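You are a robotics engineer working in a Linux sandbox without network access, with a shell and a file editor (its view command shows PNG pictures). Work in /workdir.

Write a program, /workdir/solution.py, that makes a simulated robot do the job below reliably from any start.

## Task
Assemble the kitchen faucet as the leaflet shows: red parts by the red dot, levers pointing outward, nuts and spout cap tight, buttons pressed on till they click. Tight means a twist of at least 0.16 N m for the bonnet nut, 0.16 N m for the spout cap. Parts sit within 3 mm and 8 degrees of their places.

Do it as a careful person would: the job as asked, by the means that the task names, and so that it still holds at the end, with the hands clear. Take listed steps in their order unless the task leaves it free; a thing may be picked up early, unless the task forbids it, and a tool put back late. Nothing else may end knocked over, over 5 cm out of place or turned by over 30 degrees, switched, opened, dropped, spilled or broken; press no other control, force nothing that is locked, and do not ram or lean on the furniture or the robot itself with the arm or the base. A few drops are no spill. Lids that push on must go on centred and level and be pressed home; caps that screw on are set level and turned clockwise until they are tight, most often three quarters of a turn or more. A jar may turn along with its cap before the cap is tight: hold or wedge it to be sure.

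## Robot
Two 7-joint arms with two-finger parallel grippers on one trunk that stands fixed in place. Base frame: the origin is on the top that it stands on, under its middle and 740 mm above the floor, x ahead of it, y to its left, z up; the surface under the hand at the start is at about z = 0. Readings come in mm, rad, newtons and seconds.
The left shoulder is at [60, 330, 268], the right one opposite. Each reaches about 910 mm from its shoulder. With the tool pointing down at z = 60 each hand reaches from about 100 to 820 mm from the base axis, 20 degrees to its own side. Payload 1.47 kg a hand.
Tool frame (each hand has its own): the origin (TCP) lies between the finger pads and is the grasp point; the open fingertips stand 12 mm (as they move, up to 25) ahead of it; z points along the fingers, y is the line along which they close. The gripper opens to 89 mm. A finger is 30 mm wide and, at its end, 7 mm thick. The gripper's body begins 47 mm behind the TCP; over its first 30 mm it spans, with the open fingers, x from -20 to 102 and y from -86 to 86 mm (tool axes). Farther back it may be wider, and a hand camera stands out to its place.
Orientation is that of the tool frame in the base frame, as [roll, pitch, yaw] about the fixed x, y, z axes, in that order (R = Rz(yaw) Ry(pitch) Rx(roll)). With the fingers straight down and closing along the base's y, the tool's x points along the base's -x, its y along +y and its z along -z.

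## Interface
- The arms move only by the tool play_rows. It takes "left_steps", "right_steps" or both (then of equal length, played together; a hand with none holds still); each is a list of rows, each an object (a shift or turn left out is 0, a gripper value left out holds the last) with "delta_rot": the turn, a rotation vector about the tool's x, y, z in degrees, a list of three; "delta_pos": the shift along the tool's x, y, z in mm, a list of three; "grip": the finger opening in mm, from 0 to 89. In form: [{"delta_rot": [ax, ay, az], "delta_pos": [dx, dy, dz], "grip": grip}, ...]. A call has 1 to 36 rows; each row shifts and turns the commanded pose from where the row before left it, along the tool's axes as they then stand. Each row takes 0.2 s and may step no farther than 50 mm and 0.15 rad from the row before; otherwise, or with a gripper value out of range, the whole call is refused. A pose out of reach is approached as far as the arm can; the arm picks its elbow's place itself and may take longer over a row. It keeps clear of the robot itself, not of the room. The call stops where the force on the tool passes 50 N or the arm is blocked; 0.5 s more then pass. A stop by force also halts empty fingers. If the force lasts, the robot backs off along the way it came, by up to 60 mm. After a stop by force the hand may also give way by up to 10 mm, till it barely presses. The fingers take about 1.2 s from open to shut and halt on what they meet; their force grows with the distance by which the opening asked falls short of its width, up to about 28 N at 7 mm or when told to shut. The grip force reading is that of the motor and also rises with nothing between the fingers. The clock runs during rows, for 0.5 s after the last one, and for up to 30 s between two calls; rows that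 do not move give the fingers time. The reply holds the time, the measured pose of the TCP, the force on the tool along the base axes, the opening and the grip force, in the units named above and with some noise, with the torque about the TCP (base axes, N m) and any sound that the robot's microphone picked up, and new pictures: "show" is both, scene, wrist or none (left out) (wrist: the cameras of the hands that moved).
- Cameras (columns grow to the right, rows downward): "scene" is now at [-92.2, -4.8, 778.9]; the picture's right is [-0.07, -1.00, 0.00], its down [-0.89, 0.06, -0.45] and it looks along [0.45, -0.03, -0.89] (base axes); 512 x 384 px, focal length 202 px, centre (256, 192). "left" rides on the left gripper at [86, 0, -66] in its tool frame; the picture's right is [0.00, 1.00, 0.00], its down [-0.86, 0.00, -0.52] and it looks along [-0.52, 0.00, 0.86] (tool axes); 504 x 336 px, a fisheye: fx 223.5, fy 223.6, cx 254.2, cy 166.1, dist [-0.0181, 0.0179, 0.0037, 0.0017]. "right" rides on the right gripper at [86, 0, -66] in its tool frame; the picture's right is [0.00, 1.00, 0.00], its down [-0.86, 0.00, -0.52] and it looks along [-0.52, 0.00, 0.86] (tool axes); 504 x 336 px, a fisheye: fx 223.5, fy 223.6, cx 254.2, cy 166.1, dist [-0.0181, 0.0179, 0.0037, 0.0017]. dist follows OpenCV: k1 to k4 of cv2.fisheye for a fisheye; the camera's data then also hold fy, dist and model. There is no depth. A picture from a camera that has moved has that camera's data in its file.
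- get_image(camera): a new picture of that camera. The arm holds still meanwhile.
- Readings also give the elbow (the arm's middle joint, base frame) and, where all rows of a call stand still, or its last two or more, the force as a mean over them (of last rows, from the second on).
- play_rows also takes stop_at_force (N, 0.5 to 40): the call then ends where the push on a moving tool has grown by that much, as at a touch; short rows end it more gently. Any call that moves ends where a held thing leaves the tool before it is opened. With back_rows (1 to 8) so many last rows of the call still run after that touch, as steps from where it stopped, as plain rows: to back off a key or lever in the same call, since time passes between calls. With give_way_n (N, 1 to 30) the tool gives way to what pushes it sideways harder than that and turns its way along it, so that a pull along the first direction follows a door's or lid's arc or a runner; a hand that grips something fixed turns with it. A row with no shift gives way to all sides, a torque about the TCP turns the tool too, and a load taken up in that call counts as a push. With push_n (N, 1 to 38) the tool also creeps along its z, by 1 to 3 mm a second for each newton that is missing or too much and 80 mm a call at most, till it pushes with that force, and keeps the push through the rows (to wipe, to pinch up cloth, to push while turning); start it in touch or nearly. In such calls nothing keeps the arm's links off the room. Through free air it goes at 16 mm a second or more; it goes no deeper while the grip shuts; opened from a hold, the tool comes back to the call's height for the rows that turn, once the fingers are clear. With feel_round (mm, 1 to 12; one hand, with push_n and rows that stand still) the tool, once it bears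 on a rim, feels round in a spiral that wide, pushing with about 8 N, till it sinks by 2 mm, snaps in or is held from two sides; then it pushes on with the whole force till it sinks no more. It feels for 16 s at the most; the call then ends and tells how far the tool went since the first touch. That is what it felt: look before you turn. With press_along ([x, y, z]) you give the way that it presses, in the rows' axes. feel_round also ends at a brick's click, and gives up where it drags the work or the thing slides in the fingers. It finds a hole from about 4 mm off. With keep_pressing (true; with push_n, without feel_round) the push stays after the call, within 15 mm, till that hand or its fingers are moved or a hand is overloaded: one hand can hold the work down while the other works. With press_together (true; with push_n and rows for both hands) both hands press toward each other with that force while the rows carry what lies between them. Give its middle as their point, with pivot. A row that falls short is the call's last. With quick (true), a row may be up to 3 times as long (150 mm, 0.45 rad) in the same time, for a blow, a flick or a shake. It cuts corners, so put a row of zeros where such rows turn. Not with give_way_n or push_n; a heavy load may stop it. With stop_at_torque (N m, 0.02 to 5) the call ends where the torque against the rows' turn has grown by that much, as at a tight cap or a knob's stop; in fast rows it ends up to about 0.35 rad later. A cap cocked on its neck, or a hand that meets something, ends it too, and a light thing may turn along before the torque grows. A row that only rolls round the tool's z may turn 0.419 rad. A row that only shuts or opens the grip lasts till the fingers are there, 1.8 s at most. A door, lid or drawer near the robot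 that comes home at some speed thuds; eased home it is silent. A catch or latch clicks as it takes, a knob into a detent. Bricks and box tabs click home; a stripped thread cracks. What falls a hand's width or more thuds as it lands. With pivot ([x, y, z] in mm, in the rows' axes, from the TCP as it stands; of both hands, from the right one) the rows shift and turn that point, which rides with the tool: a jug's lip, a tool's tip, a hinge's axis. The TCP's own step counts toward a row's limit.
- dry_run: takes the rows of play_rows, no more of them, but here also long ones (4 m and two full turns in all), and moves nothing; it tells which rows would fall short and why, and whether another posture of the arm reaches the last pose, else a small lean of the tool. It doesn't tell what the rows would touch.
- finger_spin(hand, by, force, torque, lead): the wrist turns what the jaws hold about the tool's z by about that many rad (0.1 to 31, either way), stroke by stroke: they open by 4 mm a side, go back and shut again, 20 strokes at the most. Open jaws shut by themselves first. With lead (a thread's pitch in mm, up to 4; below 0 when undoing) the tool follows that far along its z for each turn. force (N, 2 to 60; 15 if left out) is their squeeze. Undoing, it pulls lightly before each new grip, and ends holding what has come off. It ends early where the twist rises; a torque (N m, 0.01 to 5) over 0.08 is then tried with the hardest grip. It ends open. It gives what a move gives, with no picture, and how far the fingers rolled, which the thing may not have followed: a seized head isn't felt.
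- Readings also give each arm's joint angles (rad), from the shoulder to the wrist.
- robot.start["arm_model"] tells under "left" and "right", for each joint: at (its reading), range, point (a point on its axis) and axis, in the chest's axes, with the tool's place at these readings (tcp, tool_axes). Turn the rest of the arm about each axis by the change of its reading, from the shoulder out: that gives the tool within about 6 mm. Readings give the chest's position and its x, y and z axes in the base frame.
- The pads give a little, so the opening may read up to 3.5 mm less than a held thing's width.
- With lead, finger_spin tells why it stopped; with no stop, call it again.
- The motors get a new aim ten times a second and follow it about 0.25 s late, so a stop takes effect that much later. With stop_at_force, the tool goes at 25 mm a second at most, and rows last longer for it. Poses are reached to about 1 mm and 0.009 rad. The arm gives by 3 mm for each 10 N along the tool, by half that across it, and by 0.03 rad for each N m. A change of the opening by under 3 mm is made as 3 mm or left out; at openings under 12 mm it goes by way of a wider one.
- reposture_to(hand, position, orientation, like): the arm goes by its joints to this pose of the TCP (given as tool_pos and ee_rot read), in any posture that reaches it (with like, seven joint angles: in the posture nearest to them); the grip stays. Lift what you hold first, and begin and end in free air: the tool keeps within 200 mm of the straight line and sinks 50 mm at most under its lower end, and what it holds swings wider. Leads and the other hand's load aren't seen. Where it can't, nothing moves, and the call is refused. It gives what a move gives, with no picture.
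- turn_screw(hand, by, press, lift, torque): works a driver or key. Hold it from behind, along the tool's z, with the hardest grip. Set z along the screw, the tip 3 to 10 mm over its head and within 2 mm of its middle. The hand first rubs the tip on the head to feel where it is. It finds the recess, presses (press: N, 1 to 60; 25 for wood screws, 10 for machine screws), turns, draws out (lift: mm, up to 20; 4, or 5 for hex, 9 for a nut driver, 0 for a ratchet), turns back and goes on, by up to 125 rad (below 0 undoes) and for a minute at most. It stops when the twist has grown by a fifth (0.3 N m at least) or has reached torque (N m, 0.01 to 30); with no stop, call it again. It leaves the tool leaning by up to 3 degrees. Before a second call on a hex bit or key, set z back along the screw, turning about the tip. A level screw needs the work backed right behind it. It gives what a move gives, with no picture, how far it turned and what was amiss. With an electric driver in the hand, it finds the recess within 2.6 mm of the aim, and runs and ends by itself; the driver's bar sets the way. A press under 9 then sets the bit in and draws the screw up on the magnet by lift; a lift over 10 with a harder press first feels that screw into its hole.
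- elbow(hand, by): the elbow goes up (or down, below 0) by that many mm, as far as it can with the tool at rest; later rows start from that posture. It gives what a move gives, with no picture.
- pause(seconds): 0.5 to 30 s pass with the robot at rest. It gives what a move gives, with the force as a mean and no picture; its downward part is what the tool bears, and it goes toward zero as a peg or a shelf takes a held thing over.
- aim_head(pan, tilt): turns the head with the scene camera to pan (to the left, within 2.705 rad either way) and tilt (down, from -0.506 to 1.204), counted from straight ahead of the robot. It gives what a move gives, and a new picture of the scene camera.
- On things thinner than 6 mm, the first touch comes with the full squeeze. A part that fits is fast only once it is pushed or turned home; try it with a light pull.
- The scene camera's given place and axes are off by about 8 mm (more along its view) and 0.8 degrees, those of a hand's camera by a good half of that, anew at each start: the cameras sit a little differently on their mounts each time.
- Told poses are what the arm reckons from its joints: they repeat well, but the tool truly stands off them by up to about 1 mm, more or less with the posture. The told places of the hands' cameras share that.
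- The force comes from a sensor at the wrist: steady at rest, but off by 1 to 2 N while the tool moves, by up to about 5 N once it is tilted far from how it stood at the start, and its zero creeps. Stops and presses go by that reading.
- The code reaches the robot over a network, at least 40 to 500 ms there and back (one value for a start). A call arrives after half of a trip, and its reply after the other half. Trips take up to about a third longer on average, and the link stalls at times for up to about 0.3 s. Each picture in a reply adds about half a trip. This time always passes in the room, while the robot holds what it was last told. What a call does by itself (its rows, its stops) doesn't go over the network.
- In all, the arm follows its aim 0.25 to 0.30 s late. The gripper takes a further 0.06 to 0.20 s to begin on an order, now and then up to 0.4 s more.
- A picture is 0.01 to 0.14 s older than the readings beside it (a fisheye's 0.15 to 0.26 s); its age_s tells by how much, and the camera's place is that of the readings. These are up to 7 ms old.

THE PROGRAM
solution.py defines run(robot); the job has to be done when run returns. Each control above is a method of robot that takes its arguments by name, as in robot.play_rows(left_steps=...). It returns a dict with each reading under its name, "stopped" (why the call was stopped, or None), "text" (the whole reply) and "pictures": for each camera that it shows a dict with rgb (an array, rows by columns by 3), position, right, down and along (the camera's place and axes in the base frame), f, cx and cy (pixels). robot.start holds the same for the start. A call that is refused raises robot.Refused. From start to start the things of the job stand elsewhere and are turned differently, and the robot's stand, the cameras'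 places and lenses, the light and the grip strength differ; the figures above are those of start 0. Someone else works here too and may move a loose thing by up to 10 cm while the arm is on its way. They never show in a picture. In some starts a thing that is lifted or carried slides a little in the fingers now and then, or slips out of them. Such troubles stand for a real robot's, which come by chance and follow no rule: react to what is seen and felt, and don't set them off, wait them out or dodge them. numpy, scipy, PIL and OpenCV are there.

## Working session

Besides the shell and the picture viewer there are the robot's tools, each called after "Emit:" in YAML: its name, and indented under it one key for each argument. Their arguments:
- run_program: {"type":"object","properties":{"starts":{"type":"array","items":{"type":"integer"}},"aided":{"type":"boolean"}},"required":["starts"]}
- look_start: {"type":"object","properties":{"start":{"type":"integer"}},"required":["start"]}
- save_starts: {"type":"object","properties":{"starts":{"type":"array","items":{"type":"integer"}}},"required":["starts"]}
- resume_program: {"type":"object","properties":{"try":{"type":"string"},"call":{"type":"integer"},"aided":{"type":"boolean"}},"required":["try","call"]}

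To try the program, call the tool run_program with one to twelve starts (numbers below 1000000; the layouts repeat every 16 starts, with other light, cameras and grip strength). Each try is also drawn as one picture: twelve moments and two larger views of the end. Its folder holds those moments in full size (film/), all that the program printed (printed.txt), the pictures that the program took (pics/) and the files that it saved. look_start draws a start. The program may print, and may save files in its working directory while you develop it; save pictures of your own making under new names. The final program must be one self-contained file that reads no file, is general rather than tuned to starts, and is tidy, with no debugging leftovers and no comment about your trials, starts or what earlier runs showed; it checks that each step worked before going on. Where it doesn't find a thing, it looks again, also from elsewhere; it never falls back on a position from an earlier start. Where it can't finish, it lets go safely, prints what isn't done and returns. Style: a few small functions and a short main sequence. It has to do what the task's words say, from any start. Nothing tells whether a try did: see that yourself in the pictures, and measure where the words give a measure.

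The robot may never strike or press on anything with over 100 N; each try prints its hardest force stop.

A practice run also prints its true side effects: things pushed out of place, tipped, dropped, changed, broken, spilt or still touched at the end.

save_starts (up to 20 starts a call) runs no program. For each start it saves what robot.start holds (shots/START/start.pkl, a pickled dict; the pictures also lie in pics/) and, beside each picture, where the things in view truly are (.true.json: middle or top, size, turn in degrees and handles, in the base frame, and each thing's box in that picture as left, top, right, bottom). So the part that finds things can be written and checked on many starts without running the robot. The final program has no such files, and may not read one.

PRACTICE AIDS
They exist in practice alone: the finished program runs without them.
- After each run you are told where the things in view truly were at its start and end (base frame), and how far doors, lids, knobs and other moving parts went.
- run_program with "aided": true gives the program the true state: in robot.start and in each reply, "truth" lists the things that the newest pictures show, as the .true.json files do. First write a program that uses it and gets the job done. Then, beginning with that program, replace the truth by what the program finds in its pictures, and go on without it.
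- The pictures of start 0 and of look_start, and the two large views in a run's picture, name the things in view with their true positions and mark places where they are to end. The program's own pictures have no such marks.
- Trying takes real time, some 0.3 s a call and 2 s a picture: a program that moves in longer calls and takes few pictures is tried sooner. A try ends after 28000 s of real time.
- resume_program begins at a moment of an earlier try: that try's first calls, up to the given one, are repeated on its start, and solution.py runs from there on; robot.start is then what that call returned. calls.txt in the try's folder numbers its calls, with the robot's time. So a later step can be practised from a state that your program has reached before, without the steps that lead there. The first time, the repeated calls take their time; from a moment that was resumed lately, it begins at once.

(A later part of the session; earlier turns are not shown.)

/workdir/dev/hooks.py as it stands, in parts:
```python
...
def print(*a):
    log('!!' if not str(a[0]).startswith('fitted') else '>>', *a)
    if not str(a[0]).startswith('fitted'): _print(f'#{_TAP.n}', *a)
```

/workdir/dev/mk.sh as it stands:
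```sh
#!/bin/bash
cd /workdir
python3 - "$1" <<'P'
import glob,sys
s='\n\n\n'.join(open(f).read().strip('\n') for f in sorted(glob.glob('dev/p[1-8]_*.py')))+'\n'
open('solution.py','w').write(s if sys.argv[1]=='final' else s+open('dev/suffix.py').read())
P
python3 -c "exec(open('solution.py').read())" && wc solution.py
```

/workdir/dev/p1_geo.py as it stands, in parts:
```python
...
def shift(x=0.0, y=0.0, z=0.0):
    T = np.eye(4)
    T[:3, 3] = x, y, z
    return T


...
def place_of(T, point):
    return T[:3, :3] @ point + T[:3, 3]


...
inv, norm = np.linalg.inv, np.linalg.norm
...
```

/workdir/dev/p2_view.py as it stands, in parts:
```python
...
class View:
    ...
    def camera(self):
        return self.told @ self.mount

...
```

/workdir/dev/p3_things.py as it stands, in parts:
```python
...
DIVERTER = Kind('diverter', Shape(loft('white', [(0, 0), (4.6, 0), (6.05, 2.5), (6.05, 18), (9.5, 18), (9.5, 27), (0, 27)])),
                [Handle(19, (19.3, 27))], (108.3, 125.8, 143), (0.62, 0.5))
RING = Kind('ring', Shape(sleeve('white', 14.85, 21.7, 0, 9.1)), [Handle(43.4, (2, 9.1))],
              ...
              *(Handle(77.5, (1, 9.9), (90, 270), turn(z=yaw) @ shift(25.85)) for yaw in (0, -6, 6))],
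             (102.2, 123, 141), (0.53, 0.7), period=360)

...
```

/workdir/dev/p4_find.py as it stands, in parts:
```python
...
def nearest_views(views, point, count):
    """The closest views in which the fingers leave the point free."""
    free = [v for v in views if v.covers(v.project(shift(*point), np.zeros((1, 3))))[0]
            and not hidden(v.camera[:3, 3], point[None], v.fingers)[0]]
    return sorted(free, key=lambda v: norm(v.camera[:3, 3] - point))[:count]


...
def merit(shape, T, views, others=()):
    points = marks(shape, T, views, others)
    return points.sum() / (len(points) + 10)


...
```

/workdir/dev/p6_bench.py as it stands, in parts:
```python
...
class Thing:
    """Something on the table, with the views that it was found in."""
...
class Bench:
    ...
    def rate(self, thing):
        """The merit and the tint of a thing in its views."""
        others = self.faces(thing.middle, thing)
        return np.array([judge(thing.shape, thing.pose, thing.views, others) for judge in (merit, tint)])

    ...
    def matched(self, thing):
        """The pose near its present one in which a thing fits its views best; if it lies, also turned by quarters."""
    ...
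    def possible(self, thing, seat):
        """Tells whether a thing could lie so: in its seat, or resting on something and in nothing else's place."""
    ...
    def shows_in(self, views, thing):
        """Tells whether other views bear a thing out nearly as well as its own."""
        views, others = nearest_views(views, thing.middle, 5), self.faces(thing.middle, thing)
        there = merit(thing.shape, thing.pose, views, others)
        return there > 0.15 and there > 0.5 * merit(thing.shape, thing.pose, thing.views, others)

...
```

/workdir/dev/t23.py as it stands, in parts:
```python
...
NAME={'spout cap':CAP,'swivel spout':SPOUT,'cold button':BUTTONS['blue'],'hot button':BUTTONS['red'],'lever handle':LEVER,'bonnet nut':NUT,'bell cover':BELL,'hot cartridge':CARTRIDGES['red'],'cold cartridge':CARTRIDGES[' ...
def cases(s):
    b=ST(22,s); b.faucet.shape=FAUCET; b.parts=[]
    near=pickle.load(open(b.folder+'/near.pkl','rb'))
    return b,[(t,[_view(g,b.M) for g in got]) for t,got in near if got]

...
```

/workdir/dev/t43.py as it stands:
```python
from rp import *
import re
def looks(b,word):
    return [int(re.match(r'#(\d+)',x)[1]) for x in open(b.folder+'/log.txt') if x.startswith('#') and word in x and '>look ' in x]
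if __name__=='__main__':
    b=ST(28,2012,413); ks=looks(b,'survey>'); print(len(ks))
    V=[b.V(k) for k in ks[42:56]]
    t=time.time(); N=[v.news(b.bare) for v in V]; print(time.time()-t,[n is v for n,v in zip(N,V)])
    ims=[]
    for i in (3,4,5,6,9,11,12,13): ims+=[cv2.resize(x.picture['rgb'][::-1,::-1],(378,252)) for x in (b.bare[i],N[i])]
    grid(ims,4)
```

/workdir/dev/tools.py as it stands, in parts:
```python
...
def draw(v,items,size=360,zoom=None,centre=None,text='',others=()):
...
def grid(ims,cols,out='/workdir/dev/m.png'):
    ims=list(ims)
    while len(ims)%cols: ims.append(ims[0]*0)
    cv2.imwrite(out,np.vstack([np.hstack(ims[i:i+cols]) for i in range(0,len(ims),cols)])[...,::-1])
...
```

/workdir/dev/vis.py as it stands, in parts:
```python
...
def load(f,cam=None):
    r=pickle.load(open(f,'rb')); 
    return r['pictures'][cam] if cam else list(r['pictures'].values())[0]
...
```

```bash
cd /workdir/dev; cat p8_*.py; cat suffix.py hooks.py state.py exper.py resumed.py
```

```text
# ---------------------------------------------------------------- fitting a part

TWISTS = 0.25, 0.25, 0.21, 0.18
PITCH, THREAD = 1.6, 4.3
DROOP, DRAG, PLAY = 4.0, 2.5, 4.0
ATTEMPTS = 16


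def sits(part, seat):
    off = inv(seat) @ part.pose
    return (norm(off[:2, 3]) < 3 and -THREAD - 3 < off[2, 3] < 2.5 and lean_of(off[:3, 2]) < 10
            and (part.kind.period != 360 or abs(heading(off[:, 0])) < 10))


def faucet_in(bench, views, others=()):
    """The faucet's pose as these very views show it."""
    return refine(bench.faucet.shape, bench.faucet.pose, views, [1.5, 1.5, 0.7, 0, 0, 0.2], others=others)


def aim(bench, arm, seat):
    """Lines the held part up over its seat by sight; returns the tool's pose at the seat."""
    kind = arm.load.kind
    for _ in range(4):
        view = arm.look()
        check_hold(arm, view)
        goal = faucet_in(bench, [view], [arm.load.faces]) @ seat @ inv(arm.held)
        over = shift(z=kind.clear - kind.seated) @ goal
        error = untwist(inv(arm.pose) @ over)
        if norm(error[:2]) < 0.6 and norm(error[3:]) < 1:
            break
        arm.move(over)
    return goal


def lower(arm, goal):
    """Lets the part down onto its seat, feeling for the way in where it catches; tells whether it got there."""
    kind = arm.load.kind
    short = 4.5 * (kind is RING)
    gate, end = shift(z=kind.gate - kind.seated + 4) @ goal, shift(z=short or -2.5) @ goal
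    if arm.move(gate, 5, stop_at_force=6):
        arm.move(end, 2.5, stop_at_force=6)
    for _ in range(2):
        if arm.pose[2, 3] - goal[2, 3] > short + 2.2:
            arm.play([arm.pose] * 3, push_n=8, feel_round=4)
    return arm.pose[2, 3] - goal[2, 3] <= short + 2.2


def insert(bench, arm, seat):
    """Carries the held part to the faucet and sets it in its seat."""
    kind, points = arm.load.kind, bench.points(bench.faucet)

    def tool(T):
        return bench.faucet.pose @ T @ inv(arm.held)

    def cost(T):
        return arm.strain(tool(T)) + abs(arm.polar(tool(T))[5] - 290) / 5 * (kind in (NUT, CAP))

    for seat in sorted(seatings(kind, seat), key=cost):
        if (cost(seat) < np.inf and clearance(tool(seat), hand_boxes(kind.width + 14), points) > 8
                and bench.travel(arm, shift(z=kind.clear - kind.seated) @ tool(seat))):
            break
    else:
        raise Trouble(f'no way to bring the {kind.name} to its seat')
    for _ in range(3):
        goal = aim(bench, arm, seat)
        if lower(arm, goal):
            return
        arm.move(shift(z=kind.clear - kind.seated + goal[2, 3] - arm.pose[2, 3]) @ arm.pose, 10)
    raise Trouble(f'the {kind.name} does not go in')


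def plumb(arm, axis, height):
    """The tool pointing straight down along a vertical axis, and turned about it as it is now."""
    return shift(*axis[:2], height) @ turn(z=heading(-arm.pose[:3, 0])) @ DOWN


def roll(arm, angle, lead=0.0, **options):
    """Turns the hand about its own axis, clockwise from above, following a thread of that lead."""
    count = int(abs(angle) / 23.5) + 1
    step = shift(z=lead * angle / 360 / count) @ turn(z=angle / count)
    return arm.play([arm.pose @ np.linalg.matrix_power(step, i + 1) for i in range(count)], **options)


def press(arm, top, opening, force):
    """Presses on a part's top with the fingertips; returns how far above that point they came to rest."""
    touch = plumb(arm, top, top[2] + fingertip(opening))
    arm.move(shift(z=9) @ touch)
    arm.grip(opening)
    arm.move(shift(z=-3 - 0.35 * force) @ touch, 1, stop_at_force=force)
    height = arm.pose[2, 3] - touch[2, 3]
    arm.move(shift(z=9) @ touch)
    return height


def screw(arm, kind, top):
    """Runs the nut or cap down its thread in long strokes, tightens it, and feels that it has come right down."""
    def regrip(angle):
        arm.release()
        roll(arm, angle)
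        arm.move(plumb(arm, top, arm.pose[2, 3]))
        close_on(arm, kind, kind.width)

    if norm(arm.pose[:2, 3] - top[:2]) > 2 or lean_of(-arm.pose[:3, 2]) > 2:
        regrip(0)
    left = 990
    while left > 0:
        stroke = min(left, arm.polar(arm.pose)[5] - 45)
        left = left - stroke if roll(arm, stroke, PITCH, stop_at_torque=0.1) else 0
        regrip(-60 * ((315 - arm.polar(arm.pose)[5]) // 60))
    for torque in TWISTS:
        arm.call('finger_spin', hand=arm.side, by=4.0, force=60, torque=torque, lead=PITCH)
        if 'rose to the torque' in (arm.reply['stopped'] or ''):
            break
    else:
        raise Trouble(f'the {kind.name} does not get tight')
    if abs(press(arm, top, 20 * (kind is NUT), 4)) > 2.5:
        raise Trouble(f'the {kind.name} has not come down its thread')


def click(arm, kind, top):
    """Lets the button go and presses it home."""
    arm.release()
    for force in 30, 40, 40:
        press(arm, top, 0, force)
        if arm.snapped:
            return
    raise Trouble(f'the {kind.name} does not click')


def inspect(bench, arm, kind, seat):
    """Lets go, rises, and makes sure by sight that the part is in its seat; returns its pose on the faucet."""
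    arm.release()
    arm.move(shift(z=max(30, kind.clear + 30 - arm.pose[2, 3])) @ arm.pose, 15)
    arm.grip(70)
    views, droop = [arm.look()], DROOP * (kind.period == 360)
    for again in False, True:
        if again:
            bench.look_around(place_of(bench.faucet.pose, seat[:3, 3]))
            views += bench.views
        faucet = faucet_in(bench, views)
        others, spread = [apply(faucet, bench.faucet.shape.faces)], [0.4, 0.4, 0.7, 0, droop / 2, {60: 15, 360: 3}.get(kind.period, 0)]
        T = seek(kind.shape, faucet @ seat @ turn(y=droop), views, spread, faucet @ seat, others)
        if merit(kind.shape, T, views, others) > 0.3:
            return inv(faucet) @ T
    raise Trouble(f'the {kind.name} is not in its seat')


def swivel_spout(bench):
    """Sets the spout a little short of straight, as the cap will drag it on; the fingers close loosely on its nose."""
    pose = bench.seat(SPOUT) @ turn(z=DRAG) @ turn(y=DROOP)
    tools = [bench.faucet.pose @ shift(*place_of(pose, [150, PLAY, 90])) @ turn(z=DRAG + yaw) @ DOWN for yaw in (0, 180)]
    for arm, tool in sorted(product(bench.arms, tools), key=lambda pair: pair[0].strain(pair[1])):
        if bench.travel(arm, shift(z=40) @ tool, opening=80):
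            if arm.move(tool, 5, stop_at_force=8):
                arm.grip(25)
                arm.grip(60)
                bench.add((SPOUT, 0), pose)
            arm.move(shift(z=40) @ tool)
            break
    return True


def fit(bench):
    """One try at the next step; tells whether it is done. A part that cannot be fitted as it is held stays in the hand."""
    kind, seat = bench.todo[0][0], bench.seat(*bench.todo[0])
    place = bench.faucet.pose @ seat
    part = bench.locate(kind, place)
    grasp = take(bench, obstacle(bench, part, place) or part, place)
    arm, ready = grasp.arm, grasp.square and grasp.arm.load is part
    if not (ready and sits(part, place)):
        lift(arm)
        if not ready or lean_of(-arm.held[:3, 2]) > 10:
            return False
        insert(bench, arm, seat)
    seat = shift(z=-THREAD if kind in (NUT, CAP) else -(kind in BUTTONS.values())) @ seat
    top = np.r_[part.pose[:2, 3], seat[2, 3] + kind.shape.points[:, 2].max()]
    if kind in (NUT, CAP):
        screw(arm, kind, top)
    if kind in BUTTONS.values():
        click(arm, kind, top)
    bench.add(bench.todo[0], inspect(bench, arm, kind, seat))
    bench.unsure.remove(part)
    return True


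# ---------------------------------------------------------------- the job


def explore(bench):
    bench.survey()
    first = list(bench.views)
    bench.find_faucet()
    bench.find_fixtures()
    bench.study_faucet()
    bench.find_parts(SPOUT)
    bench.bare, bench.unseen = [view.without([part.faces for part in bench.parts]) for view in first], bench.missing()
    return True


def withdraw(bench):
    return all([bench.park(arm) for arm in bench.arms])


def persist(bench, action):
    """Tries an action, with empty hands each time, until it works out; tells whether it did."""
    bench.tried, bench.failures, bench.surveys = [], [], 0
    for arm in bench.arms:
        arm.snapped = False
    for _ in range(ATTEMPTS):
        try:
            let_go(bench)
            if action(bench):
                return True
        except Hopeless as trouble:
            print(trouble)
            break
        except (Trouble, bench.robot.Refused) as trouble:
            print(trouble)
    return False


def assemble(bench):
    while bench.todo and persist(bench, fit):
        kind, _ = bench.todo.pop(0)
        print('fitted:', kind.name)
        if kind is SPOUT:
            persist(bench, swivel_spout)
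        if kind is CAP:
            bench.add((SPOUT, 0), bench.seat(SPOUT))  # the cap has drawn the spout level


def run(robot):
    bench = Bench(robot)
    if persist(bench, explore):
        assemble(bench)
    persist(bench, withdraw)
    if bench.todo:
        print('not done:', ', '.join(kind.name for kind, _ in bench.todo))


# ======================================================================== dev harness
import pickle as _pk, time as _tm, sys as _sys, traceback as _tb, os as _os, resource as _rs
np.set_printoptions(precision=1, suppress=True, linewidth=220)
_LOG = None
_TAP = None


def log(*a):
    if _LOG:
        _LOG.write(" ".join(map(str, a)) + "\n"); _LOG.flush()


class _Tap:
    def __init__(s, robot):
        s.r, s.start, s.Refused, s.n, s.last, s.truth = robot, robot.start, robot.Refused, 0, robot.start, {}
        s.rec = open('rec.pkl', 'wb')
        s.keep('start', {}, robot.start)

    def keep(s, name, kw, rep):
        r = dict(rep)
        r['pictures'] = {k: {**p, 'rgb': cv2.imencode('.png', p['rgb'])[1]} for k, p in rep.get('pictures', {}).items() if k != 'scene' or s.n}
        _pk.dump((name, kw, r), s.rec); s.rec.flush()

    def __getattr__(s, name):
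        def call(**kw):
            f, names = _sys._getframe(1), []
            while f:
                if f.f_code.co_name not in ('call', 'play', '<genexpr>', 'wrapped', 'run', '_run', '<module>', '<listcomp>', '<lambda>', '_tagged_look', '_resume', 'assemble') and 'solution' in f.f_code.co_filename + 'solution' * (f.f_globals is globals()): names.append(f.f_code.co_name)
                f = f.f_back
            try:
                rep = getattr(s.r, name)(**kw)
            except s.Refused as e:
                log('REFUSED', name, e); _pk.dump((name, kw, str(e)), s.rec); raise
            s.n += 1
            s.keep(name, kw, rep)
            side = kw.get('hand') or ('left' if 'left_steps' in kw else 'right')
            opts = {k: v for k, v in kw.items() if 'steps' not in k and k != 'hand'}
            where = '>'.join(names[:3][::-1])
            if name == 'dry_run':
                if 'every row is in reach' not in rep['text']: log(f'   #{s.n} dry {side[0]} {where}: {rep["text"][:260]!r}')
                return rep
            s.last = rep
            if side + '_tool_pos' not in rep:
                log(f'#{s.n} {name} {opts}'); return rep
            extra = [l for l in rep['text'].split('\n') if not l.startswith(('left_', 'right_', 'time_s', 'chest', 'head pan', 'left joints', 'right joints')) and l.strip()]
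            rows = kw.get(side + '_steps', [])
            e = rep[side + '_ee_rot']
            log(f'#{s.n} t={rep["time_s"]:.0f} {side[0].upper()} {where} {name if name != "play_rows" else len(rows)} {opts or ""} p={np.array(rep[side + "_tool_pos"])} yaw={np.degrees(e[2]):.0f} '
                f'F={np.array(rep[side + "_ft_force"])} Tz={rep[side + "_torque"][2]} g={rep[side + "_finger_gap"]}', ' | '.join(extra)[:330])
            return rep
        return call


def _truth(name, near):
    name = {'red': 'hot', 'blue': 'cold'}.get(name.split()[0], '') + ' ' + name.split()[-1]
    T = [t for t in _TAP.last.get('truth', []) if all(w in t['name'] for w in name.split())]
    if not T:
        return ''
    t = min(T, key=lambda t: norm(np.array(t['centre']) - near))
    return f'truth {t["centre"]} yaw {t.get("yaw")} tilt {t.get("tilt")} err {near - t["centre"]}'


def _say(kind, T):
    m = place_of(T, kind.shape.middle)
    return f'{kind.name} at {m} yaw {heading(T[:3, 0]):.0f} lean {lean_of(T[:3, 2]):.0f} ' + _truth(kind.name, m)


def _wrap(owner, name, after=None, before=None):
    space = globals() if owner is None else None
    if (space is not None and name not in space) or (space is None and not hasattr(owner, name)):
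        return
    f = space[name] if space is not None else getattr(owner, name)

    def wrapped(*a, **k):
        t = _tm.process_time()
        if before: before(*a, **k)
        r = f(*a, **k)
        try:
            log(f'  = {name} [{_tm.process_time() - t:.1f}s]', after(r, *a, **k) if after else '')
        except Exception as e:
            log('  = ', name, 'log failed', repr(e))
        return r
    if space is not None: space[name] = wrapped
    else: setattr(owner, name, wrapped)


exec(open('/workdir/dev/state.py').read())
exec(open('/workdir/dev/hooks.py').read())
exec(open('/workdir/dev/exper.py').read())
_run = run


def run(robot):
    global _LOG, _TAP
    _LOG = open('log.txt', 'w')
    _TAP = _Tap(robot)
    try:
        if robot.start['time_s'] > 1:
            _resume(_TAP)
        else:
            (_experiment() or _run)(_TAP)
    except Exception:
        log(_tb.format_exc()); print(_tb.format_exc()[-900:])
    print('cpu', round(_tm.process_time()), 'mem', _rs.getrusage(0).ru_maxrss // 1024, 'calls', _TAP.n)
def _parts(b): return ''.join('\n      ' + _say(p.kind, p.pose) for p in b.parts)
_wrap(Bench, 'find_faucet', lambda r, b: f'{untwist(b.faucet.pose)}')
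_wrap(Bench, 'study_faucet', lambda r, b: f'{untwist(b.faucet.pose)} red {b.red_side} mounts {[untwist(a.mount) for a in b.arms]}')
_wrap(Bench, 'find_fixtures', lambda r, b: f'{[untwist(f.pose)[[0, 1, 5]] for f in b.fixtures]}')
_wrap(Bench, 'find_parts', lambda r, b, w: f'missing {[k.name for k in b.missing()]}' + _parts(b))
_wrap(Bench, 'search', lambda r, b, kind, groups, lo, hi, seat=None: f'{kind.name} {lo} {hi} views {len(b.views)}' + ''.join(f'\n      {b.evidence(t):.0f} {np.round(b.rate(t), 2).tolist()} ' + _say(kind, t.pose) for t in r[:4]))
_wrap(None, 'obstacle', lambda r, b, p, s: r and _say(r.kind, r.pose))
_wrap(None, 'approach', lambda r, b, p, s: f'{r.arm.side} square {r.square} handle {p.kind.handles.index(r.handle)} open {r.opening} polar {r.arm.polar(p.pose @ r.grip)} part in tool {inv(r.grip)[:3, 3]} lean {lean_of(-r.grip[:3, 2]):.0f}')
_wrap(None, 'sight', lambda r, b, arm, p: _say(p.kind, p.pose) + f' merit {merit(p.shape, p.pose, [arm.view], b.faces(p.middle, p)):.2f}')
_held = []
_wrap(None, 'check_hold', lambda r, arm, view: f'held {arm.held[:3, 3]} lean {lean_of(-arm.held[:3, 2]):.1f} moved {untwist(inv(_held.pop()) @ arm.held)} merit {merit(arm.load.shape, view.tool @ arm.held, [view]):.2f} ' + _say(arm.load.kind, view.tool @ arm.held), before=lambda arm, view: _held.append(arm.held))
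_wrap(None, 'aim', lambda r, b, arm, seat: f'goal {r[:3, 3]} part {place_of(r @ arm.held, np.zeros(3))}')
_wrap(None, 'lower', lambda r, arm, goal: f'{r} above goal {arm.pose[:3, 3] - goal[:3, 3]}')
_wrap(None, 'press', lambda r, arm, top, o, f: f'height {r:.1f}')
_wrap(None, 'put_down', lambda r, b, arm: f'{_say(arm.load.kind, arm.load.pose)} foot {arm.load.points[:, 2].min():.1f} polar {arm.polar(arm.pose)}')
def _insp(r, b, arm, kind, seat):
    F = faucet_in(b, [arm.view])
    return f'off seat {untwist(inv(seat) @ r)} merit {merit(kind.shape, F @ r, [arm.view], [apply(F, b.faucet.shape.faces)]):.2f} ' + _say(kind, b.faucet.pose @ r) + (' SPOUT ' + _truth('swivel spout', np.zeros(3)) if kind is CAP else '')
_wrap(None, 'inspect', _insp)
def _spout(b, arm, tag):
    arm.look(); log('   ', tag, [(t['name'], t['centre'], t['yaw'], t['tilt']) for t in _TAP.last.get('truth', []) if 'spout' in t['name']])
_wrap(None, 'swivel_spout', lambda r, b: _spout(b, min(b.arms, key=lambda a: a.pose[2, 3]), 'swivelled'))
_wrap(Bench, 'unwind', lambda r, b, arm: f'{r} {arm.side}')
_wrap(None, 'fit', before=lambda b: (log('======== FIT', b.todo[0][0].name, 'after call', _TAP.n), _dump(b)))
_look = Arm.look
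def _tagged_look(arm, *a, **k):
    v = _look(arm, *a, **k); v.source = (_os.getcwd(), _TAP.n); return v
Arm.look = _tagged_look
_print = print
def print(*a):
    log('!!' if not str(a[0]).startswith('fitted') else '>>', *a)
    if not str(a[0]).startswith('fitted'): _print(f'#{_TAP.n}', *a)
import io as _io, glob as _gl, pickle as _pk, os as _os
def _consts():
    C = dict(FAUCET=FAUCET, RACK=RACK, STAND=STAND, LEAFLET=LEAFLET, TRUNK=TRUNK)
    for k, _ in STEPS: C[k.name] = k; C[k.name + '.shape'] = k.shape
    return C


def _dump(bench):
    names = {id(v): k for k, v in _consts().items()}
    def th(t): return None if t is None else (names.get(id(t.shape)) or vars(t.shape), t.pose, t.kind and t.kind.name, {'views': [v.source for v in t.views]})
    st = dict(time=_TAP.last['time_s'], n=_TAP.n, step=[len(STEPS) - len(bench.todo)], mounts={a.side: a.mount for a in bench.arms}, bias={a.side: a.bias for a in bench.arms},
              faucet=th(bench.faucet), fixtures=[th(t) for t in bench.fixtures], parts=[th(t) for t in bench.parts], views=[v.source for v in bench.views],
              home=getattr(bench, 'home', None), red=bench.red_side, fitted=[(k.name, s, T) for (k, s), T in bench.fitted.items()], unsure=[th(t) for t in bench.unsure if t not in bench.parts], doubt=[bench.parts.index(t) for t in bench.unsure if t in bench.parts])
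    _pk.dump(st, open(f'state_{_TAP.n}.pkl', 'wb'))


def _records(folder, cache={}):
    if folder not in cache:
        out, f = [], open(folder + '/rec.pkl', 'rb')
        while True:
            try: e = _pk.load(f)
            except Exception: break
            if not isinstance(e[2], str): out.append(e)
        cache[folder] = out
    return cache[folder]


def _view(source, mounts):
    r = _records(source[0])[source[1]][2]
    h, p = [(h, p) for h, p in r['pictures'].items() if h != 'scene'][0]
    v = View({**p, 'rgb': cv2.imdecode(p['rgb'], 1)}, mounts[h], r[h + '_finger_gap'])
    v.source, v.hand, v.reply, v.n = source, h, r, source[1]
    return v


def _load(path, robot):
    st, C = _pk.load(open(path, 'rb')), _consts()
    bench = Bench(robot); cache = {}
    def view(s):
        if s not in cache: cache[s] = _view(s, {a.side: a.mount for a in bench.arms})
        return cache[s]
    def th(t):
        if isinstance(t[0], str): shape = C[t[0]]
        else: shape = Shape.__new__(Shape); vars(shape).update(t[0])
        return Thing(shape, t[1], t[2] and C[t[2]], [view(s) for s in t[3].get('views', [])])
    for a in bench.arms:
        a.mount[:], a.bias = st['mounts'][a.side], st['bias'][a.side]
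        a.read({**robot.start, 'pictures': {}})
    bench.faucet, bench.fixtures, bench.parts = th(st['faucet']), [th(t) for t in st['fixtures']], [th(t) for t in st['parts']]
    bench.views = [view(s) for s in st['views']]
    bench.fitted = {(C[k], s): T for k, s, T in st.get('fitted', [])}
    bench.red_side, bench.todo = st.get('red', 1), list(STEPS[(st['step'] or [0])[0]:])
    bench.unsure = [th(t) for t in st.get('unsure', [])] + [bench.parts[i] for i in st.get('doubt', [])]
    bench.home = st.get('home') or _os.path.dirname(path)
    first = _pk.load(open(min(_gl.glob(bench.home + '/state_*.pkl'), key=lambda f: int(f.split('_')[-1][:-4])), 'rb'))
    parts = [th(t) for t in first['parts']]
    ks = [k for k, r in enumerate(_records(bench.home)[:80]) if r[1].get('show') == 'wrist'][:14]
    bench.bare = [view((bench.home, k)).without([p.faces for p in parts]) for k in ks]
    return bench, st


def _resume(robot):
    path = open('/workdir/dev/resume.txt').read().strip()
    bench, st = _load(path, robot)
    log('resumed', path, st['time'], robot.start['time_s'])
    exec(open('/workdir/dev/resumed.py').read(), globals(), dict(bench=bench))
def _startno(): return int(_os.getcwd().split('start')[-1])


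def _experiment():
    return None
assemble(bench); persist(bench, withdraw); print('left', len(bench.todo))
```

```bash
cd /workdir/dev; cat t48.py; cat rp.py; for s in 1 10; do grep -m1 -A16 "= find_parts" /workdir/runs/026_start$s/log.txt | cut -c1-160; done
```

```text
"""regression: fixtures + parts on recorded first surveys"""
from t43 import *
NAME={'spout cap':CAP,'swivel spout':SPOUT,'cold button':BUTTONS['blue'],'hot button':BUTTONS['red'],'lever handle':LEVER,'bonnet nut':NUT,'bell cover':BELL,'hot cartridge':CARTRIDGES['red'],'cold cartridge':CARTRIDGES['blue'],'spray diverter':DIVERTER,'bearing ring':RING}
for a in sys.argv[1:]:
    run,s=map(int,a.split(':')); folder=f'/workdir/runs/{run:03d}_start{s}'
    n=min(int(f.split('_')[-1][:-4]) for f in glob.glob(folder+'/state_*.pkl'))
    b=ST(run,s,n); rec=records(folder); sv=looks(b,'survey>')[:14]; cl=looks(b,'study_faucet>')
    truth={}
    for k in sv:
        for t in rec[k][2].get('truth',[]):
            if t['name'] in NAME: truth[t['name'],tuple(np.int32(np.round(np.array(t['centre'])/8)))]=t
    old=b.fixtures; b.parts=[]; b.bare=[]; b.views=[b.V(k) for k in sv]; t0=time.time()
    fm=merit(FAUCET,b.faucet.pose,nearest_views(b.views,b.faucet.pose[:3,3],5))
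    b.find_fixtures(); b.views+=[b.V(k) for k in cl]; b.find_parts(None)
    print(a,f'{time.time()-t0:.0f}s faucet {fm:.2f} fixtures',[(round(b.rate(f)[0],2),round(min(norm(f.middle-o.middle) for o in old))) for f in b.fixtures],len(old),'missing',[k.name for k in b.missing()])
    print('   ',' '.join(f"{p.kind.name.replace('cartridge','c').replace('button','b').replace(' ','')}:{b.rate(p)[0]:.2f}/{min(norm(p.middle-t['centre']) for t in truth.values() if NAME[t['name']] is p.kind):.0f}" for p in b.parts),flush=True)
    records.__defaults__[0].clear()
"""replay helpers"""
from tools import *
def REC(run,s):
    out=[]; f=open(f'/workdir/runs/{run:03d}_start{s}/rec.pkl','rb')
    while True:
        try: e=pickle.load(f)
        except Exception: return out
        if not isinstance(e[2],str): out.append(e)
def RV(rec,n,M):
    r=rec[n][2]; h,p=[(h,p) for h,p in r['pictures'].items() if h!='scene'][0]
    v=View({**p,'rgb':cv2.imdecode(p['rgb'],1)},M[h],r[h+'_finger_gap']); v.hand=h; v.reply=r; v.n=n; return v
def TRU(rec,n,word): return [t for t in rec[n][2].get('truth',[]) if word in t['name']]
exec(open('/workdir/dev/state.py').read())
records,view_of=_records,_view
class FakeRobot:
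    def __init__(s,folder,n=0): s.start={**_records(folder)[n][2],'pictures':{}}
def ST(run,s,n=None):
    folder=f'/workdir/runs/{run:03d}_start{s}'
    ns=sorted(int(f.split('_')[-1][:-4]) for f in glob.glob(folder+'/state_*.pkl'))
    n=ns[-1] if n is None else max(k for k in ns if k<=n)
    b,st=_load(f'{folder}/state_{n}.pkl',FakeRobot(folder,n)); b.M={a.side:a.mount for a in b.arms}; b.folder=folder
    b.V=lambda k:_view((folder,k),b.M)
    return b
  = find_parts [39.6s] missing ['lever']
      ring at [342.5 317.7   4.6] yaw -0 lean 0 truth [343.0, 318.0, 5.0] yaw 97.0 tilt 0 err [-0.5 -0.3 -0.4]
      diverter at [301.5 196.4  13.5] yaw -0 lean 0 truth [302.0, 197.0, 14.0] yaw -35.0 tilt 0 err [-0.5 -0.6 -0.5]
      red button at [ 131.1 -192.9    6.5] yaw 0 lean 0 truth [132.0, -192.0, 6.0] yaw -57.0 tilt 0 err [-0.9 -0.9  0.5]
      blue button at [ 252.9 -146.4    6.5] yaw 0 lean 0 truth [254.0, -146.0, 6.0] yaw -179.0 tilt 0 err [-1.1 -0.4  0.5]
      lever at [ 311.3 -408.4    7.7] yaw -81 lean 0 truth [312.0, -409.0, 8.0] yaw -81.0 tilt 0 err [-0.7  0.6 -0.3]
      nut at [224.2 111.5   7.6] yaw 10 lean 0 truth [224.0, 112.0, 8.0] yaw 129.0 tilt 0 err [ 0.2 -0.5 -0.4]
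      nut at [ 66.1 102.4   7.6] yaw 13 lean 0 truth [67.0, 103.0, 8.0] yaw -165.0 tilt 0 err [-0.9 -0.6 -0.4]
      spout at [ 508.7 -386.2   22.9] yaw 86 lean 20 truth [509.0, -385.0, 24.0] yaw 174.0 tilt 20 err [-0.3 -1.2 -1.1]
      bell at [204.2 -16.2  20. ] yaw 1 lean 0 truth [205.0, -16.0, 20.0] yaw 155.0 tilt 0 err [-0.8 -0.2 -0. ]
      bell at [241.4 309.3  20. ] yaw -0 lean 0 truth [242.0, 310.0, 20.0] yaw -61.0 tilt 0 err [-0.6 -0.7 -0. ]
      cap at [ 286.4 -258.7   16. ] yaw 0 lean 0 truth [286.0, -259.0, 16.0] yaw -167.0 tilt 0 err [ 0.4  0.3 -0. ]
      red cartridge at [ 309.6 -158.    30. ] yaw 0 lean 0 truth [310.0, -158.0, 30.0] yaw -86.0 tilt 0 err [-0.4 -0.   0. ]
      blue cartridge at [245.7 203.7  30. ] yaw 177 lean 0 truth [246.0, 204.0, 30.0] yaw -160.0 tilt 0 err [-0.3 -0.3 -0. ]
======== FIT red cartridge after call 75
  = obstacle [0.1s] None
  = unwind [0.0s] False right
  = find_parts [37.9s] missing ['lever']
      ring at [248.6 318.9   4.6] yaw -0 lean 0 truth [248.0, 318.0, 5.0] yaw -69.0 tilt 0 err [ 0.6  0.9 -0.4]
      diverter at [177.6 181.2  13.5] yaw 0 lean 0 truth [177.0, 181.0, 14.0] yaw -94.0 tilt 0 err [ 0.6  0.2 -0.5]
      red button at [ 262.3 -392.2    6.5] yaw -0 lean 0 truth [262.0, -393.0, 6.0] yaw 153.0 tilt 0 err [0.3 0.8 0.5]
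      blue button at [ 248.8 -283.7    6.5] yaw 0 lean 0 truth [249.0, -284.0, 6.0] yaw -117.0 tilt 0 err [-0.2  0.3  0.5]
      lever at [294.6  27.3   7.7] yaw -174 lean 0 truth [294.0, 27.0, 8.0] yaw -174.0 tilt 0 err [ 0.6  0.3 -0.3]
      nut at [325.9 222.8   7.6] yaw 33 lean 0 truth [325.0, 222.0, 8.0] yaw 151.0 tilt 0 err [ 0.9  0.8 -0.4]
      nut at [251.5 135.    7.6] yaw 32 lean 0 truth [251.0, 135.0, 8.0] yaw -90.0 tilt 0 err [ 0.5  0.  -0.4]
      spout at [ 345.  -362.6   23.1] yaw 67 lean 20 truth [345.0, -363.0, 24.0] yaw 155.0 tilt 20 err [-0.   0.4 -0.9]
      bell at [309.3 -54.6  20. ] yaw 0 lean 0 truth [309.0, -55.0, 20.0] yaw 62.0 tilt 0 err [ 0.3  0.4 -0. ]
      bell at [554.  231.3  20. ] yaw 1 lean 0 truth [553.0, 231.0, 20.0] yaw 38.0 tilt 0 err [ 1.   0.3 -0. ]
      cap at [ 295.9 -183.9   16. ] yaw 0 lean 0 truth [296.0, -185.0, 16.0] yaw 158.0 tilt 0 err [-0.1  1.1 -0. ]
      red cartridge at [ 323.5 -129.1   30. ] yaw -0 lean 0 truth [323.0, -130.0, 30.0] yaw 80.0 tilt 0 err [0.5 0.9 0. ]
      blue cartridge at [418.3 144.4  30. ] yaw 176 lean 0 truth [418.0, 144.0, 30.0] yaw -128.0 tilt 0 err [ 0.3  0.4 -0. ]
======== FIT red cartridge after call 75
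  = obstacle [0.1s] None
  = unwind [0.0s] False right
```

```bash
cd /workdir/dev; sed -i 's/(108.3, 125.8, 143), (0.62, 0.5))/(108.3, 125.8, 143), (0.55, 0.5))/; s/(102.2, 123, 141), (0.53, 0.7)/(102.2, 123, 141), (0.5, 0.7)/' p3_things.py; cat t23.py; cat t41.py; ./mk.sh; head -20 tools.py
```

```text
"""local search on the recorded drops"""
from rp import *
from rp import _view
NAME={'spout cap':CAP,'swivel spout':SPOUT,'cold button':BUTTONS['blue'],'hot button':BUTTONS['red'],'lever handle':LEVER,'bonnet nut':NUT,'bell cover':BELL,'hot cartridge':CARTRIDGES['red'],'cold cartridge':CARTRIDGES['blue'],'spray diverter':DIVERTER,'bearing ring':RING}
def cases(s):
    b=ST(22,s); b.faucet.shape=FAUCET; b.parts=[]
    near=pickle.load(open(b.folder+'/near.pkl','rb'))
    return b,[(t,[_view(g,b.M) for g in got]) for t,got in near if got]

if __name__=='__main__':
  for s in map(int,sys.argv[1:]):
    b,C=cases(s); out=[]; SURVEY=b.views
    for t,views in C:
        kind=NAME[t['name']]; c=np.array(t['centre']); t0=time.time()
        b.parts=[Thing(NAME[u['name']].shape,T,NAME[u['name']]) for u,T in pickle.load(open(f'known{s}.pkl','rb')) if T is not None and u['centre']!=t['centre']]
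        top=sorted(nearest_views(SURVEY,c,9),key=lambda v:norm(v.camera[:2,3]-c[:2]))[:1]; b.views=top+views
        F=b.search(kind,[top,b.views],c[:2]-160,c[:2]+160)
        twins=[np.array(u['centre']) for u,_ in C if u['name']==t['name']]
        own=[f for f in F if norm(f.middle-c)<(45 if kind is SPOUT else 15)]; false=[f for f in F if all(norm(f.middle-w)>(45 if kind is SPOUT else 15) for w in twins)]
        d=lambda f:f'[{b.evidence(f):.0f} {b.rate(f)[0]:.2f} {b.rate(f)[1]:.2f} L{lean_of(f.pose[:3,2]):.0f}/{heading(f.pose[:3,2]):.0f} d{norm(f.middle-c):.0f}]'
        uniq=[]
        for f in own:
            if all(norm(f.pose[:3,2]-u.pose[:3,2])>0.2 for u in uniq): uniq.append(f)
        print(s,t['name'],t['tilt'],f'{time.time()-t0:.0f}s',kind.least,' '.join(map(d,uniq[:3])),'FALSE',' '.join(d(f)+min(C,key=lambda u:norm(u[0]['centre']-f.middle))[0]['name'][-6:]+f'{min(norm(u[0]["centre"]-f.middle) for u in C):.0f}' for f in false[:1]),flush=True)
        out.append((t,own[0].pose if own else None))
    pickle.dump(out,open(f'fallen{s}.pkl','wb'))
from rp import *
import time,re
for run,s in [(26,int(a)) for a in sys.argv[1:]]:
    folder=f'/workdir/runs/{run:03d}_start{s}'; L=open(folder+'/log.txt').read().split('\n'); rec=records(folder)
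    for i,l in enumerate(L):
        m=re.match(r'  = search \[.*?\] (.*?) \[(.*?)\] \[(.*?)\] views (\d+)',l)
        if not m or int(m[4])>6: continue
        kind=[k for k,_ in STEPS if k.name==m[1]][0]; lo,hi=(np.array(m[j].split(),float) for j in (2,3))
        ks=[int(re.match(r'#(\d+)',x)[1]) for x in L[:i] if x.startswith('#') and 'look_around' in x and '>look ' in x][-int(m[4]):]
        b=ST(run,s,ks[0]); b.views=[b.V(k) for k in ks]; pt=(lo+hi)/2
        b.parts=[q for q in b.parts if not(q.kind is kind and norm(q.middle[:2]-pt)<3)]
        f=b.search(kind,[b.views[:1],b.views],lo,hi,b.faucet.pose@b.seat(*b.todo[0]) if b.todo[0][0] is kind else None)
        if not f: print(s,ks[0],kind.name,'nothing'); continue
        c=b.likeliest(f); T=[t for t in rec[ks[-1]][2].get('truth',[])+rec[ks[0]][2].get('truth',[]) if kind.name.split()[-1] in t['name']]
        t=min(T,key=lambda t:norm(c.middle-t['centre'])) if T else {'centre':np.zeros(3),'tilt':None}
        print(s,ks[0],kind.name,'first lean',round(lean_of(f[0].pose[:3,2])),'chosen',f.index(c),round(lean_of(c.pose[:3,2])),'truth',t['tilt'],'err',c.middle-t['centre'],flush=True)
 1675 10216 80287 solution.py
import pickle,glob,time,sys
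for f in ('p1_geo','p2_view','p3_things','p4_find','p5_arm','p6_bench','p7_take','p8_fit'): exec(open(f'/workdir/dev/{f}.py').read())
np.set_printoptions(precision=2,suppress=True,linewidth=200)
def mount(x): return twist(np.r_[x[:3],np.degrees(np.array(x[3:])/100)])
M0=pickle.load(open('/workdir/dev/M0.pkl','rb'))
def LV(f,M=M0):
    r=pickle.load(open(f if f[0]=='/' else f'/workdir/runs/{f}.pkl','rb')); h,p=list(r['pictures'].items())[0]
    v=View(p,M[h],r.get(h+'_finger_gap',89)); v.hand=h; v.reply=r; return v
def draw(v,items,size=360,zoom=None,centre=None,text='',others=()):
    pts=[v.project(T,v.outline(s,T,others)[:,0]) for s,T in items]
    allp=np.concatenate(pts) if pts else np.zeros((0,2))
    if centre is None: centre=(allp.min(0)+allp.max(0))/2 if len(allp) else np.array([252,168])
    if zoom is None: zoom=min(8,np.min(size/(np.ptp(allp,axis=0)+16))) if len(allp) else 1
    w,h=(size,size) if np.isscalar(size) else size
    A=np.array([[-zoom,0,w/2+zoom*centre[0]],[0,-zoom,h/2+zoom*centre[1]]])
    im=cv2.warpAffine(np.ascontiguousarray(v.picture['rgb']),A,(w,h),flags=cv2.INTER_CUBIC)
    for u in allp@A[:,:2].T+A[:,2]: cv2.circle(im,(int(u[0]*16),int(u[1]*16)),12,(0,255,0),-1,cv2.LINE_AA,4)
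    cv2.putText(im,text,(3,14),0,0.45,(255,255,0),1)
    return im
def grid(ims,cols,out='/workdir/dev/m.png'):
```

```bash
cd /workdir/dev; export OMP_NUM_THREADS=1 OPENBLAS_NUM_THREADS=1; (timeout 560 python3 t23.py 1600 > o1.txt 2>&1 &) ; timeout 560 python3 t23.py 1607 > o2.txt 2>&1; sleep 15; cut -c1-200 o1.txt o2.txt
```

```text
1600 spout cap 90 48s (0.55, 0.75) [31 0.53 0.97 L91/77 d1] [21 0.44 0.96 L86/-103 d3] FALSE [6 0.33 1.00 L80/-128 d110] spout50
1600 swivel spout 90 34s (0.5, 0.5) [60 0.51 1.00 L90/-147 d2] [13 0.30 1.00 L95/82 d2] [8 0.28 0.99 L19/146 d11] FALSE [-3 0.23 0.43 L22/82 d142]ut cap66
1600 cold button 180 9s (0.6, 0.6) [46 0.88 1.00 L178/31 d1] [38 0.85 1.00 L0/0 d1] [26 0.70 1.00 L37/-84 d6] FALSE 
1600 lever handle 0 56s (0.5, 0.7) [90 0.76 1.00 L0/0 d1] [84 0.73 1.00 L178/110 d3] [47 0.54 1.00 L36/23 d4] FALSE [24 0.45 1.00 L112/54 d133] spout27
1600 hot button 85 11s (0.6, 0.6) [24 0.71 1.00 L87/-112 d1] [22 0.57 0.88 L174/-43 d3] [22 0.66 1.00 L100/70 d2] FALSE 
1600 lever handle 90 60s (0.5, 0.7) [61 0.68 1.00 L93/36 d1] [48 0.56 1.00 L82/-140 d3] [44 0.62 1.00 L81/37 d2] FALSE [23 0.43 1.00 L86/36 d25]handle25
1600 bonnet nut 0 17s (0.52, 0.55)  FALSE [12 0.39 0.71 L36/-127 d177]et nut24
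1600 bell cover 92 39s (0.48, 0.75) [48 0.67 0.97 L92/24 d1] [24 0.39 0.96 L178/-145 d4] [7 0.31 0.99 L108/-70 d14] FALSE [7 0.68 1.00 L111/-2 d136]et nut116
1600 bonnet nut 0 37s (0.52, 0.55) [77 0.89 1.00 L0/0 d1] [41 0.55 1.00 L180/45 d1] [25 0.46 0.93 L39/58 d8] FALSE [2 0.26 0.45 L80/11 d136] cover125
1600 hot cartridge 82 36s (0.27, 0.12) [24 0.44 0.87 L78/36 d1] [6 0.30 0.77 L99/34 d2] FALSE [3 0.28 0.16 L8/-38 d150] cover128
1600 spray diverter 78 18s (0.55, 0.5) [25 0.69 0.84 L76/86 d1] [9 0.40 0.70 L111/83 d7] [8 0.39 0.76 L48/86 d5] FALSE [2 0.31 0.91 L5/-64 d125]et nut101
1607 hot button 85 10s (0.6, 0.6) [30 0.72 1.00 L83/106 d1] [27 0.77 1.00 L102/-74 d2] [24 0.65 0.92 L38/-114 d3] FALSE 
1607 swivel spout 90 36s (0.5, 0.5) [44 0.46 0.97 L90/134 d20] [28 0.39 0.99 L91/-47 d17] [21 0.35 1.00 L77/135 d12] FALSE [19 0.39 1.00 L90/-174 d52]ut cap41
1607 lever handle 175 54s (0.5, 0.7) [84 0.75 1.00 L174/-6 d2] [78 0.73 1.00 L0/0 d1] [47 0.53 1.00 L35/61 d5] FALSE [36 0.59 1.00 L100/-18 d104] spout23
1607 spout cap 90 46s (0.55, 0.75) [27 0.54 1.00 L91/165 d2] [27 0.57 1.00 L91/-16 d0] [14 0.35 0.98 L176/55 d4] FALSE [5 0.31 0.98 L98/-23 d94] spout47
1607 cold cartridge 74 26s (0.27, 0.12) [45 0.61 0.70 L75/140 d1] [20 0.40 0.67 L95/142 d2] [5 0.28 0.34 L48/136 d11] FALSE [-4 0.20 0.14 L74/116 d117]handle17
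1607 cold button 0 7s (0.6, 0.6)  FALSE [6 0.37 0.62 L43/-43 d119]tridge21
1607 lever handle 0 58s (0.5, 0.7) [96 0.80 1.00 L0/0 d1] [87 0.74 1.00 L176/96 d2] [52 0.56 1.00 L35/91 d3] FALSE [24 0.38 1.00 L179/9 d51]handle51
1607 spray diverter 180 19s (0.55, 0.5) [35 0.78 0.75 L180/-93 d1] [10 0.42 0.59 L38/163 d7] [7 0.36 0.55 L45/-109 d8] FALSE [9 0.40 0.72 L172/-140 d116]handle28
1607 bonnet nut 0 34s (0.52, 0.55)  FALSE [11 0.34 0.72 L40/-39 d105]et nut21
1607 bell cover 0 34s (0.48, 0.75) [63 0.67 1.00 L0/0 d1] [26 0.38 1.00 L173/174 d4] [10 0.34 1.00 L96/154 d5] FALSE [11 0.33 1.00 L44/-159 d18] cover18
1607 bonnet nut 180 21s (0.52, 0.55) [85 0.85 0.93 L178/92 d1] [63 0.75 0.96 L0/0 d1] [32 0.50 0.94 L42/-46 d9] FALSE [9 0.32 0.75 L44/-143 d109]et nut21
1607 bearing ring 0 9s (0.68, 0.55)  FALSE 
1607 hot cartridge 74 25s (0.27, 0.12) [42 0.58 0.81 L75/102 d1] [16 0.37 0.79 L95/103 d2] [-1 0.24 0.40 L45/95 d12] FALSE [-6 0.20 0.15 L34/-122 d25]tridge25
```

```bash
cd /workdir/dev; cat > t49.py <<'E'
from t23 import *
for s in 1600,1607:
    b,C=cases(s); K=pickle.load(open(f'known{s}.pkl','rb'))
    for t,_ in C:
        d=sorted((round(norm(place_of(T,NAME[u['name']].shape.middle)-t['centre']),1),u['name'],u['centre']==t['centre']) for u,T in K if T is not None and u['centre']!=t['centre'])[0]
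        if d[0]<30: print(s,t['name'],t['tilt'],t['centre'],d)
E
python3 t49.py; tail -3 o1.txt | cut -c1-150
```

```text
1600 hot cartridge 82 [457.0, 152.0, 13.0] (np.float64(28.3), 'spray diverter', False)
1600 spray diverter 78 [463.0, 180.0, 8.0] (np.float64(28.7), 'hot cartridge', False)
1600 spray diverter 78 18s (0.55, 0.5) [25 0.69 0.84 L76/86 d1] [9 0.40 0.70 L111/83 d7] [8 0.39 0.76 L48/86 d5] FALSE [2 0.31 0.91 L5/-64 d125]et nut
1600 bell cover 0 43s (0.48, 0.75) [57 0.63 1.00 L0/0 d0] [47 0.51 1.00 L176/130 d7] [14 0.37 0.98 L99/-162 d5] FALSE [8 0.32 1.00 L69/-75 d142] cover
1600 bearing ring 0 11s (0.68, 0.55)  FALSE 
```

```bash
cd /workdir/dev; cat > t49.py <<'E'
from t23 import *
s=1607
b,C=cases(s); SURVEY=b.views
print(sorted(glob.glob(b.folder+'/state_*.pkl')), len(b.bare))
ims=[]
for t,views in C:
    if t['tilt']!=0: continue
    kind=NAME[t['name']]; c=np.array(t['centre'])
    b.parts=[Thing(NAME[u['name']].shape,T,NAME[u['name']]) for u,T in pickle.load(open(f'known{s}.pkl','rb')) if T is not None and u['centre']!=t['centre']]
    top=sorted(nearest_views(SURVEY,c,9),key=lambda v:norm(v.camera[:2,3]-c[:2]))[:1]; b.views=top+views
    th=Thing(kind.shape,shift(c[0],c[1]),kind); th.views=nearest_views(b.views,th.middle,5); th.pose=b.matched(th)
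    bv=nearest_views(b.bare,th.middle,5)
    print(t['name'],c,'rate',b.rate(th),'possible',b.possible(th,None),'shows_in',b.shows_in(b.bare,th),merit(kind.shape,th.pose,bv))
    ims.append(draw(bv[0],[(kind.shape,th.pose)],240,zoom=3,text=t['name']))
grid(ims,5)
E
python3 t49.py
```

```text
['/workdir/runs/022_start1607/state_384.pkl'] 14
cold button [ 197. -149.    6.] rate [0.88 1.  ] possible True shows_in True 0.842843179138097
lever handle [ 188. -117.    8.] rate [0.19 1.  ] possible True shows_in False 0.047467579556826116
bonnet nut [210. -16.   8.] rate [0.88 1.  ] possible True shows_in True 0.46681343405058673
bell cover [285.  59.  20.] rate [0.67 1.  ] possible True shows_in False 0.025045914791517698
bearing ring [228. 232.   5.] rate [0.91 0.78] possible True shows_in True 0.8969679354813281
```

```bash
cd /workdir/dev; ./mk.sh; df -h /workdir | tail -1; du -sh /workdir/runs
```

```text
 1675 10216 80287 solution.py
/dev/vda        252G  5.0G   77G   7% /
3.5G	/workdir/runs
```

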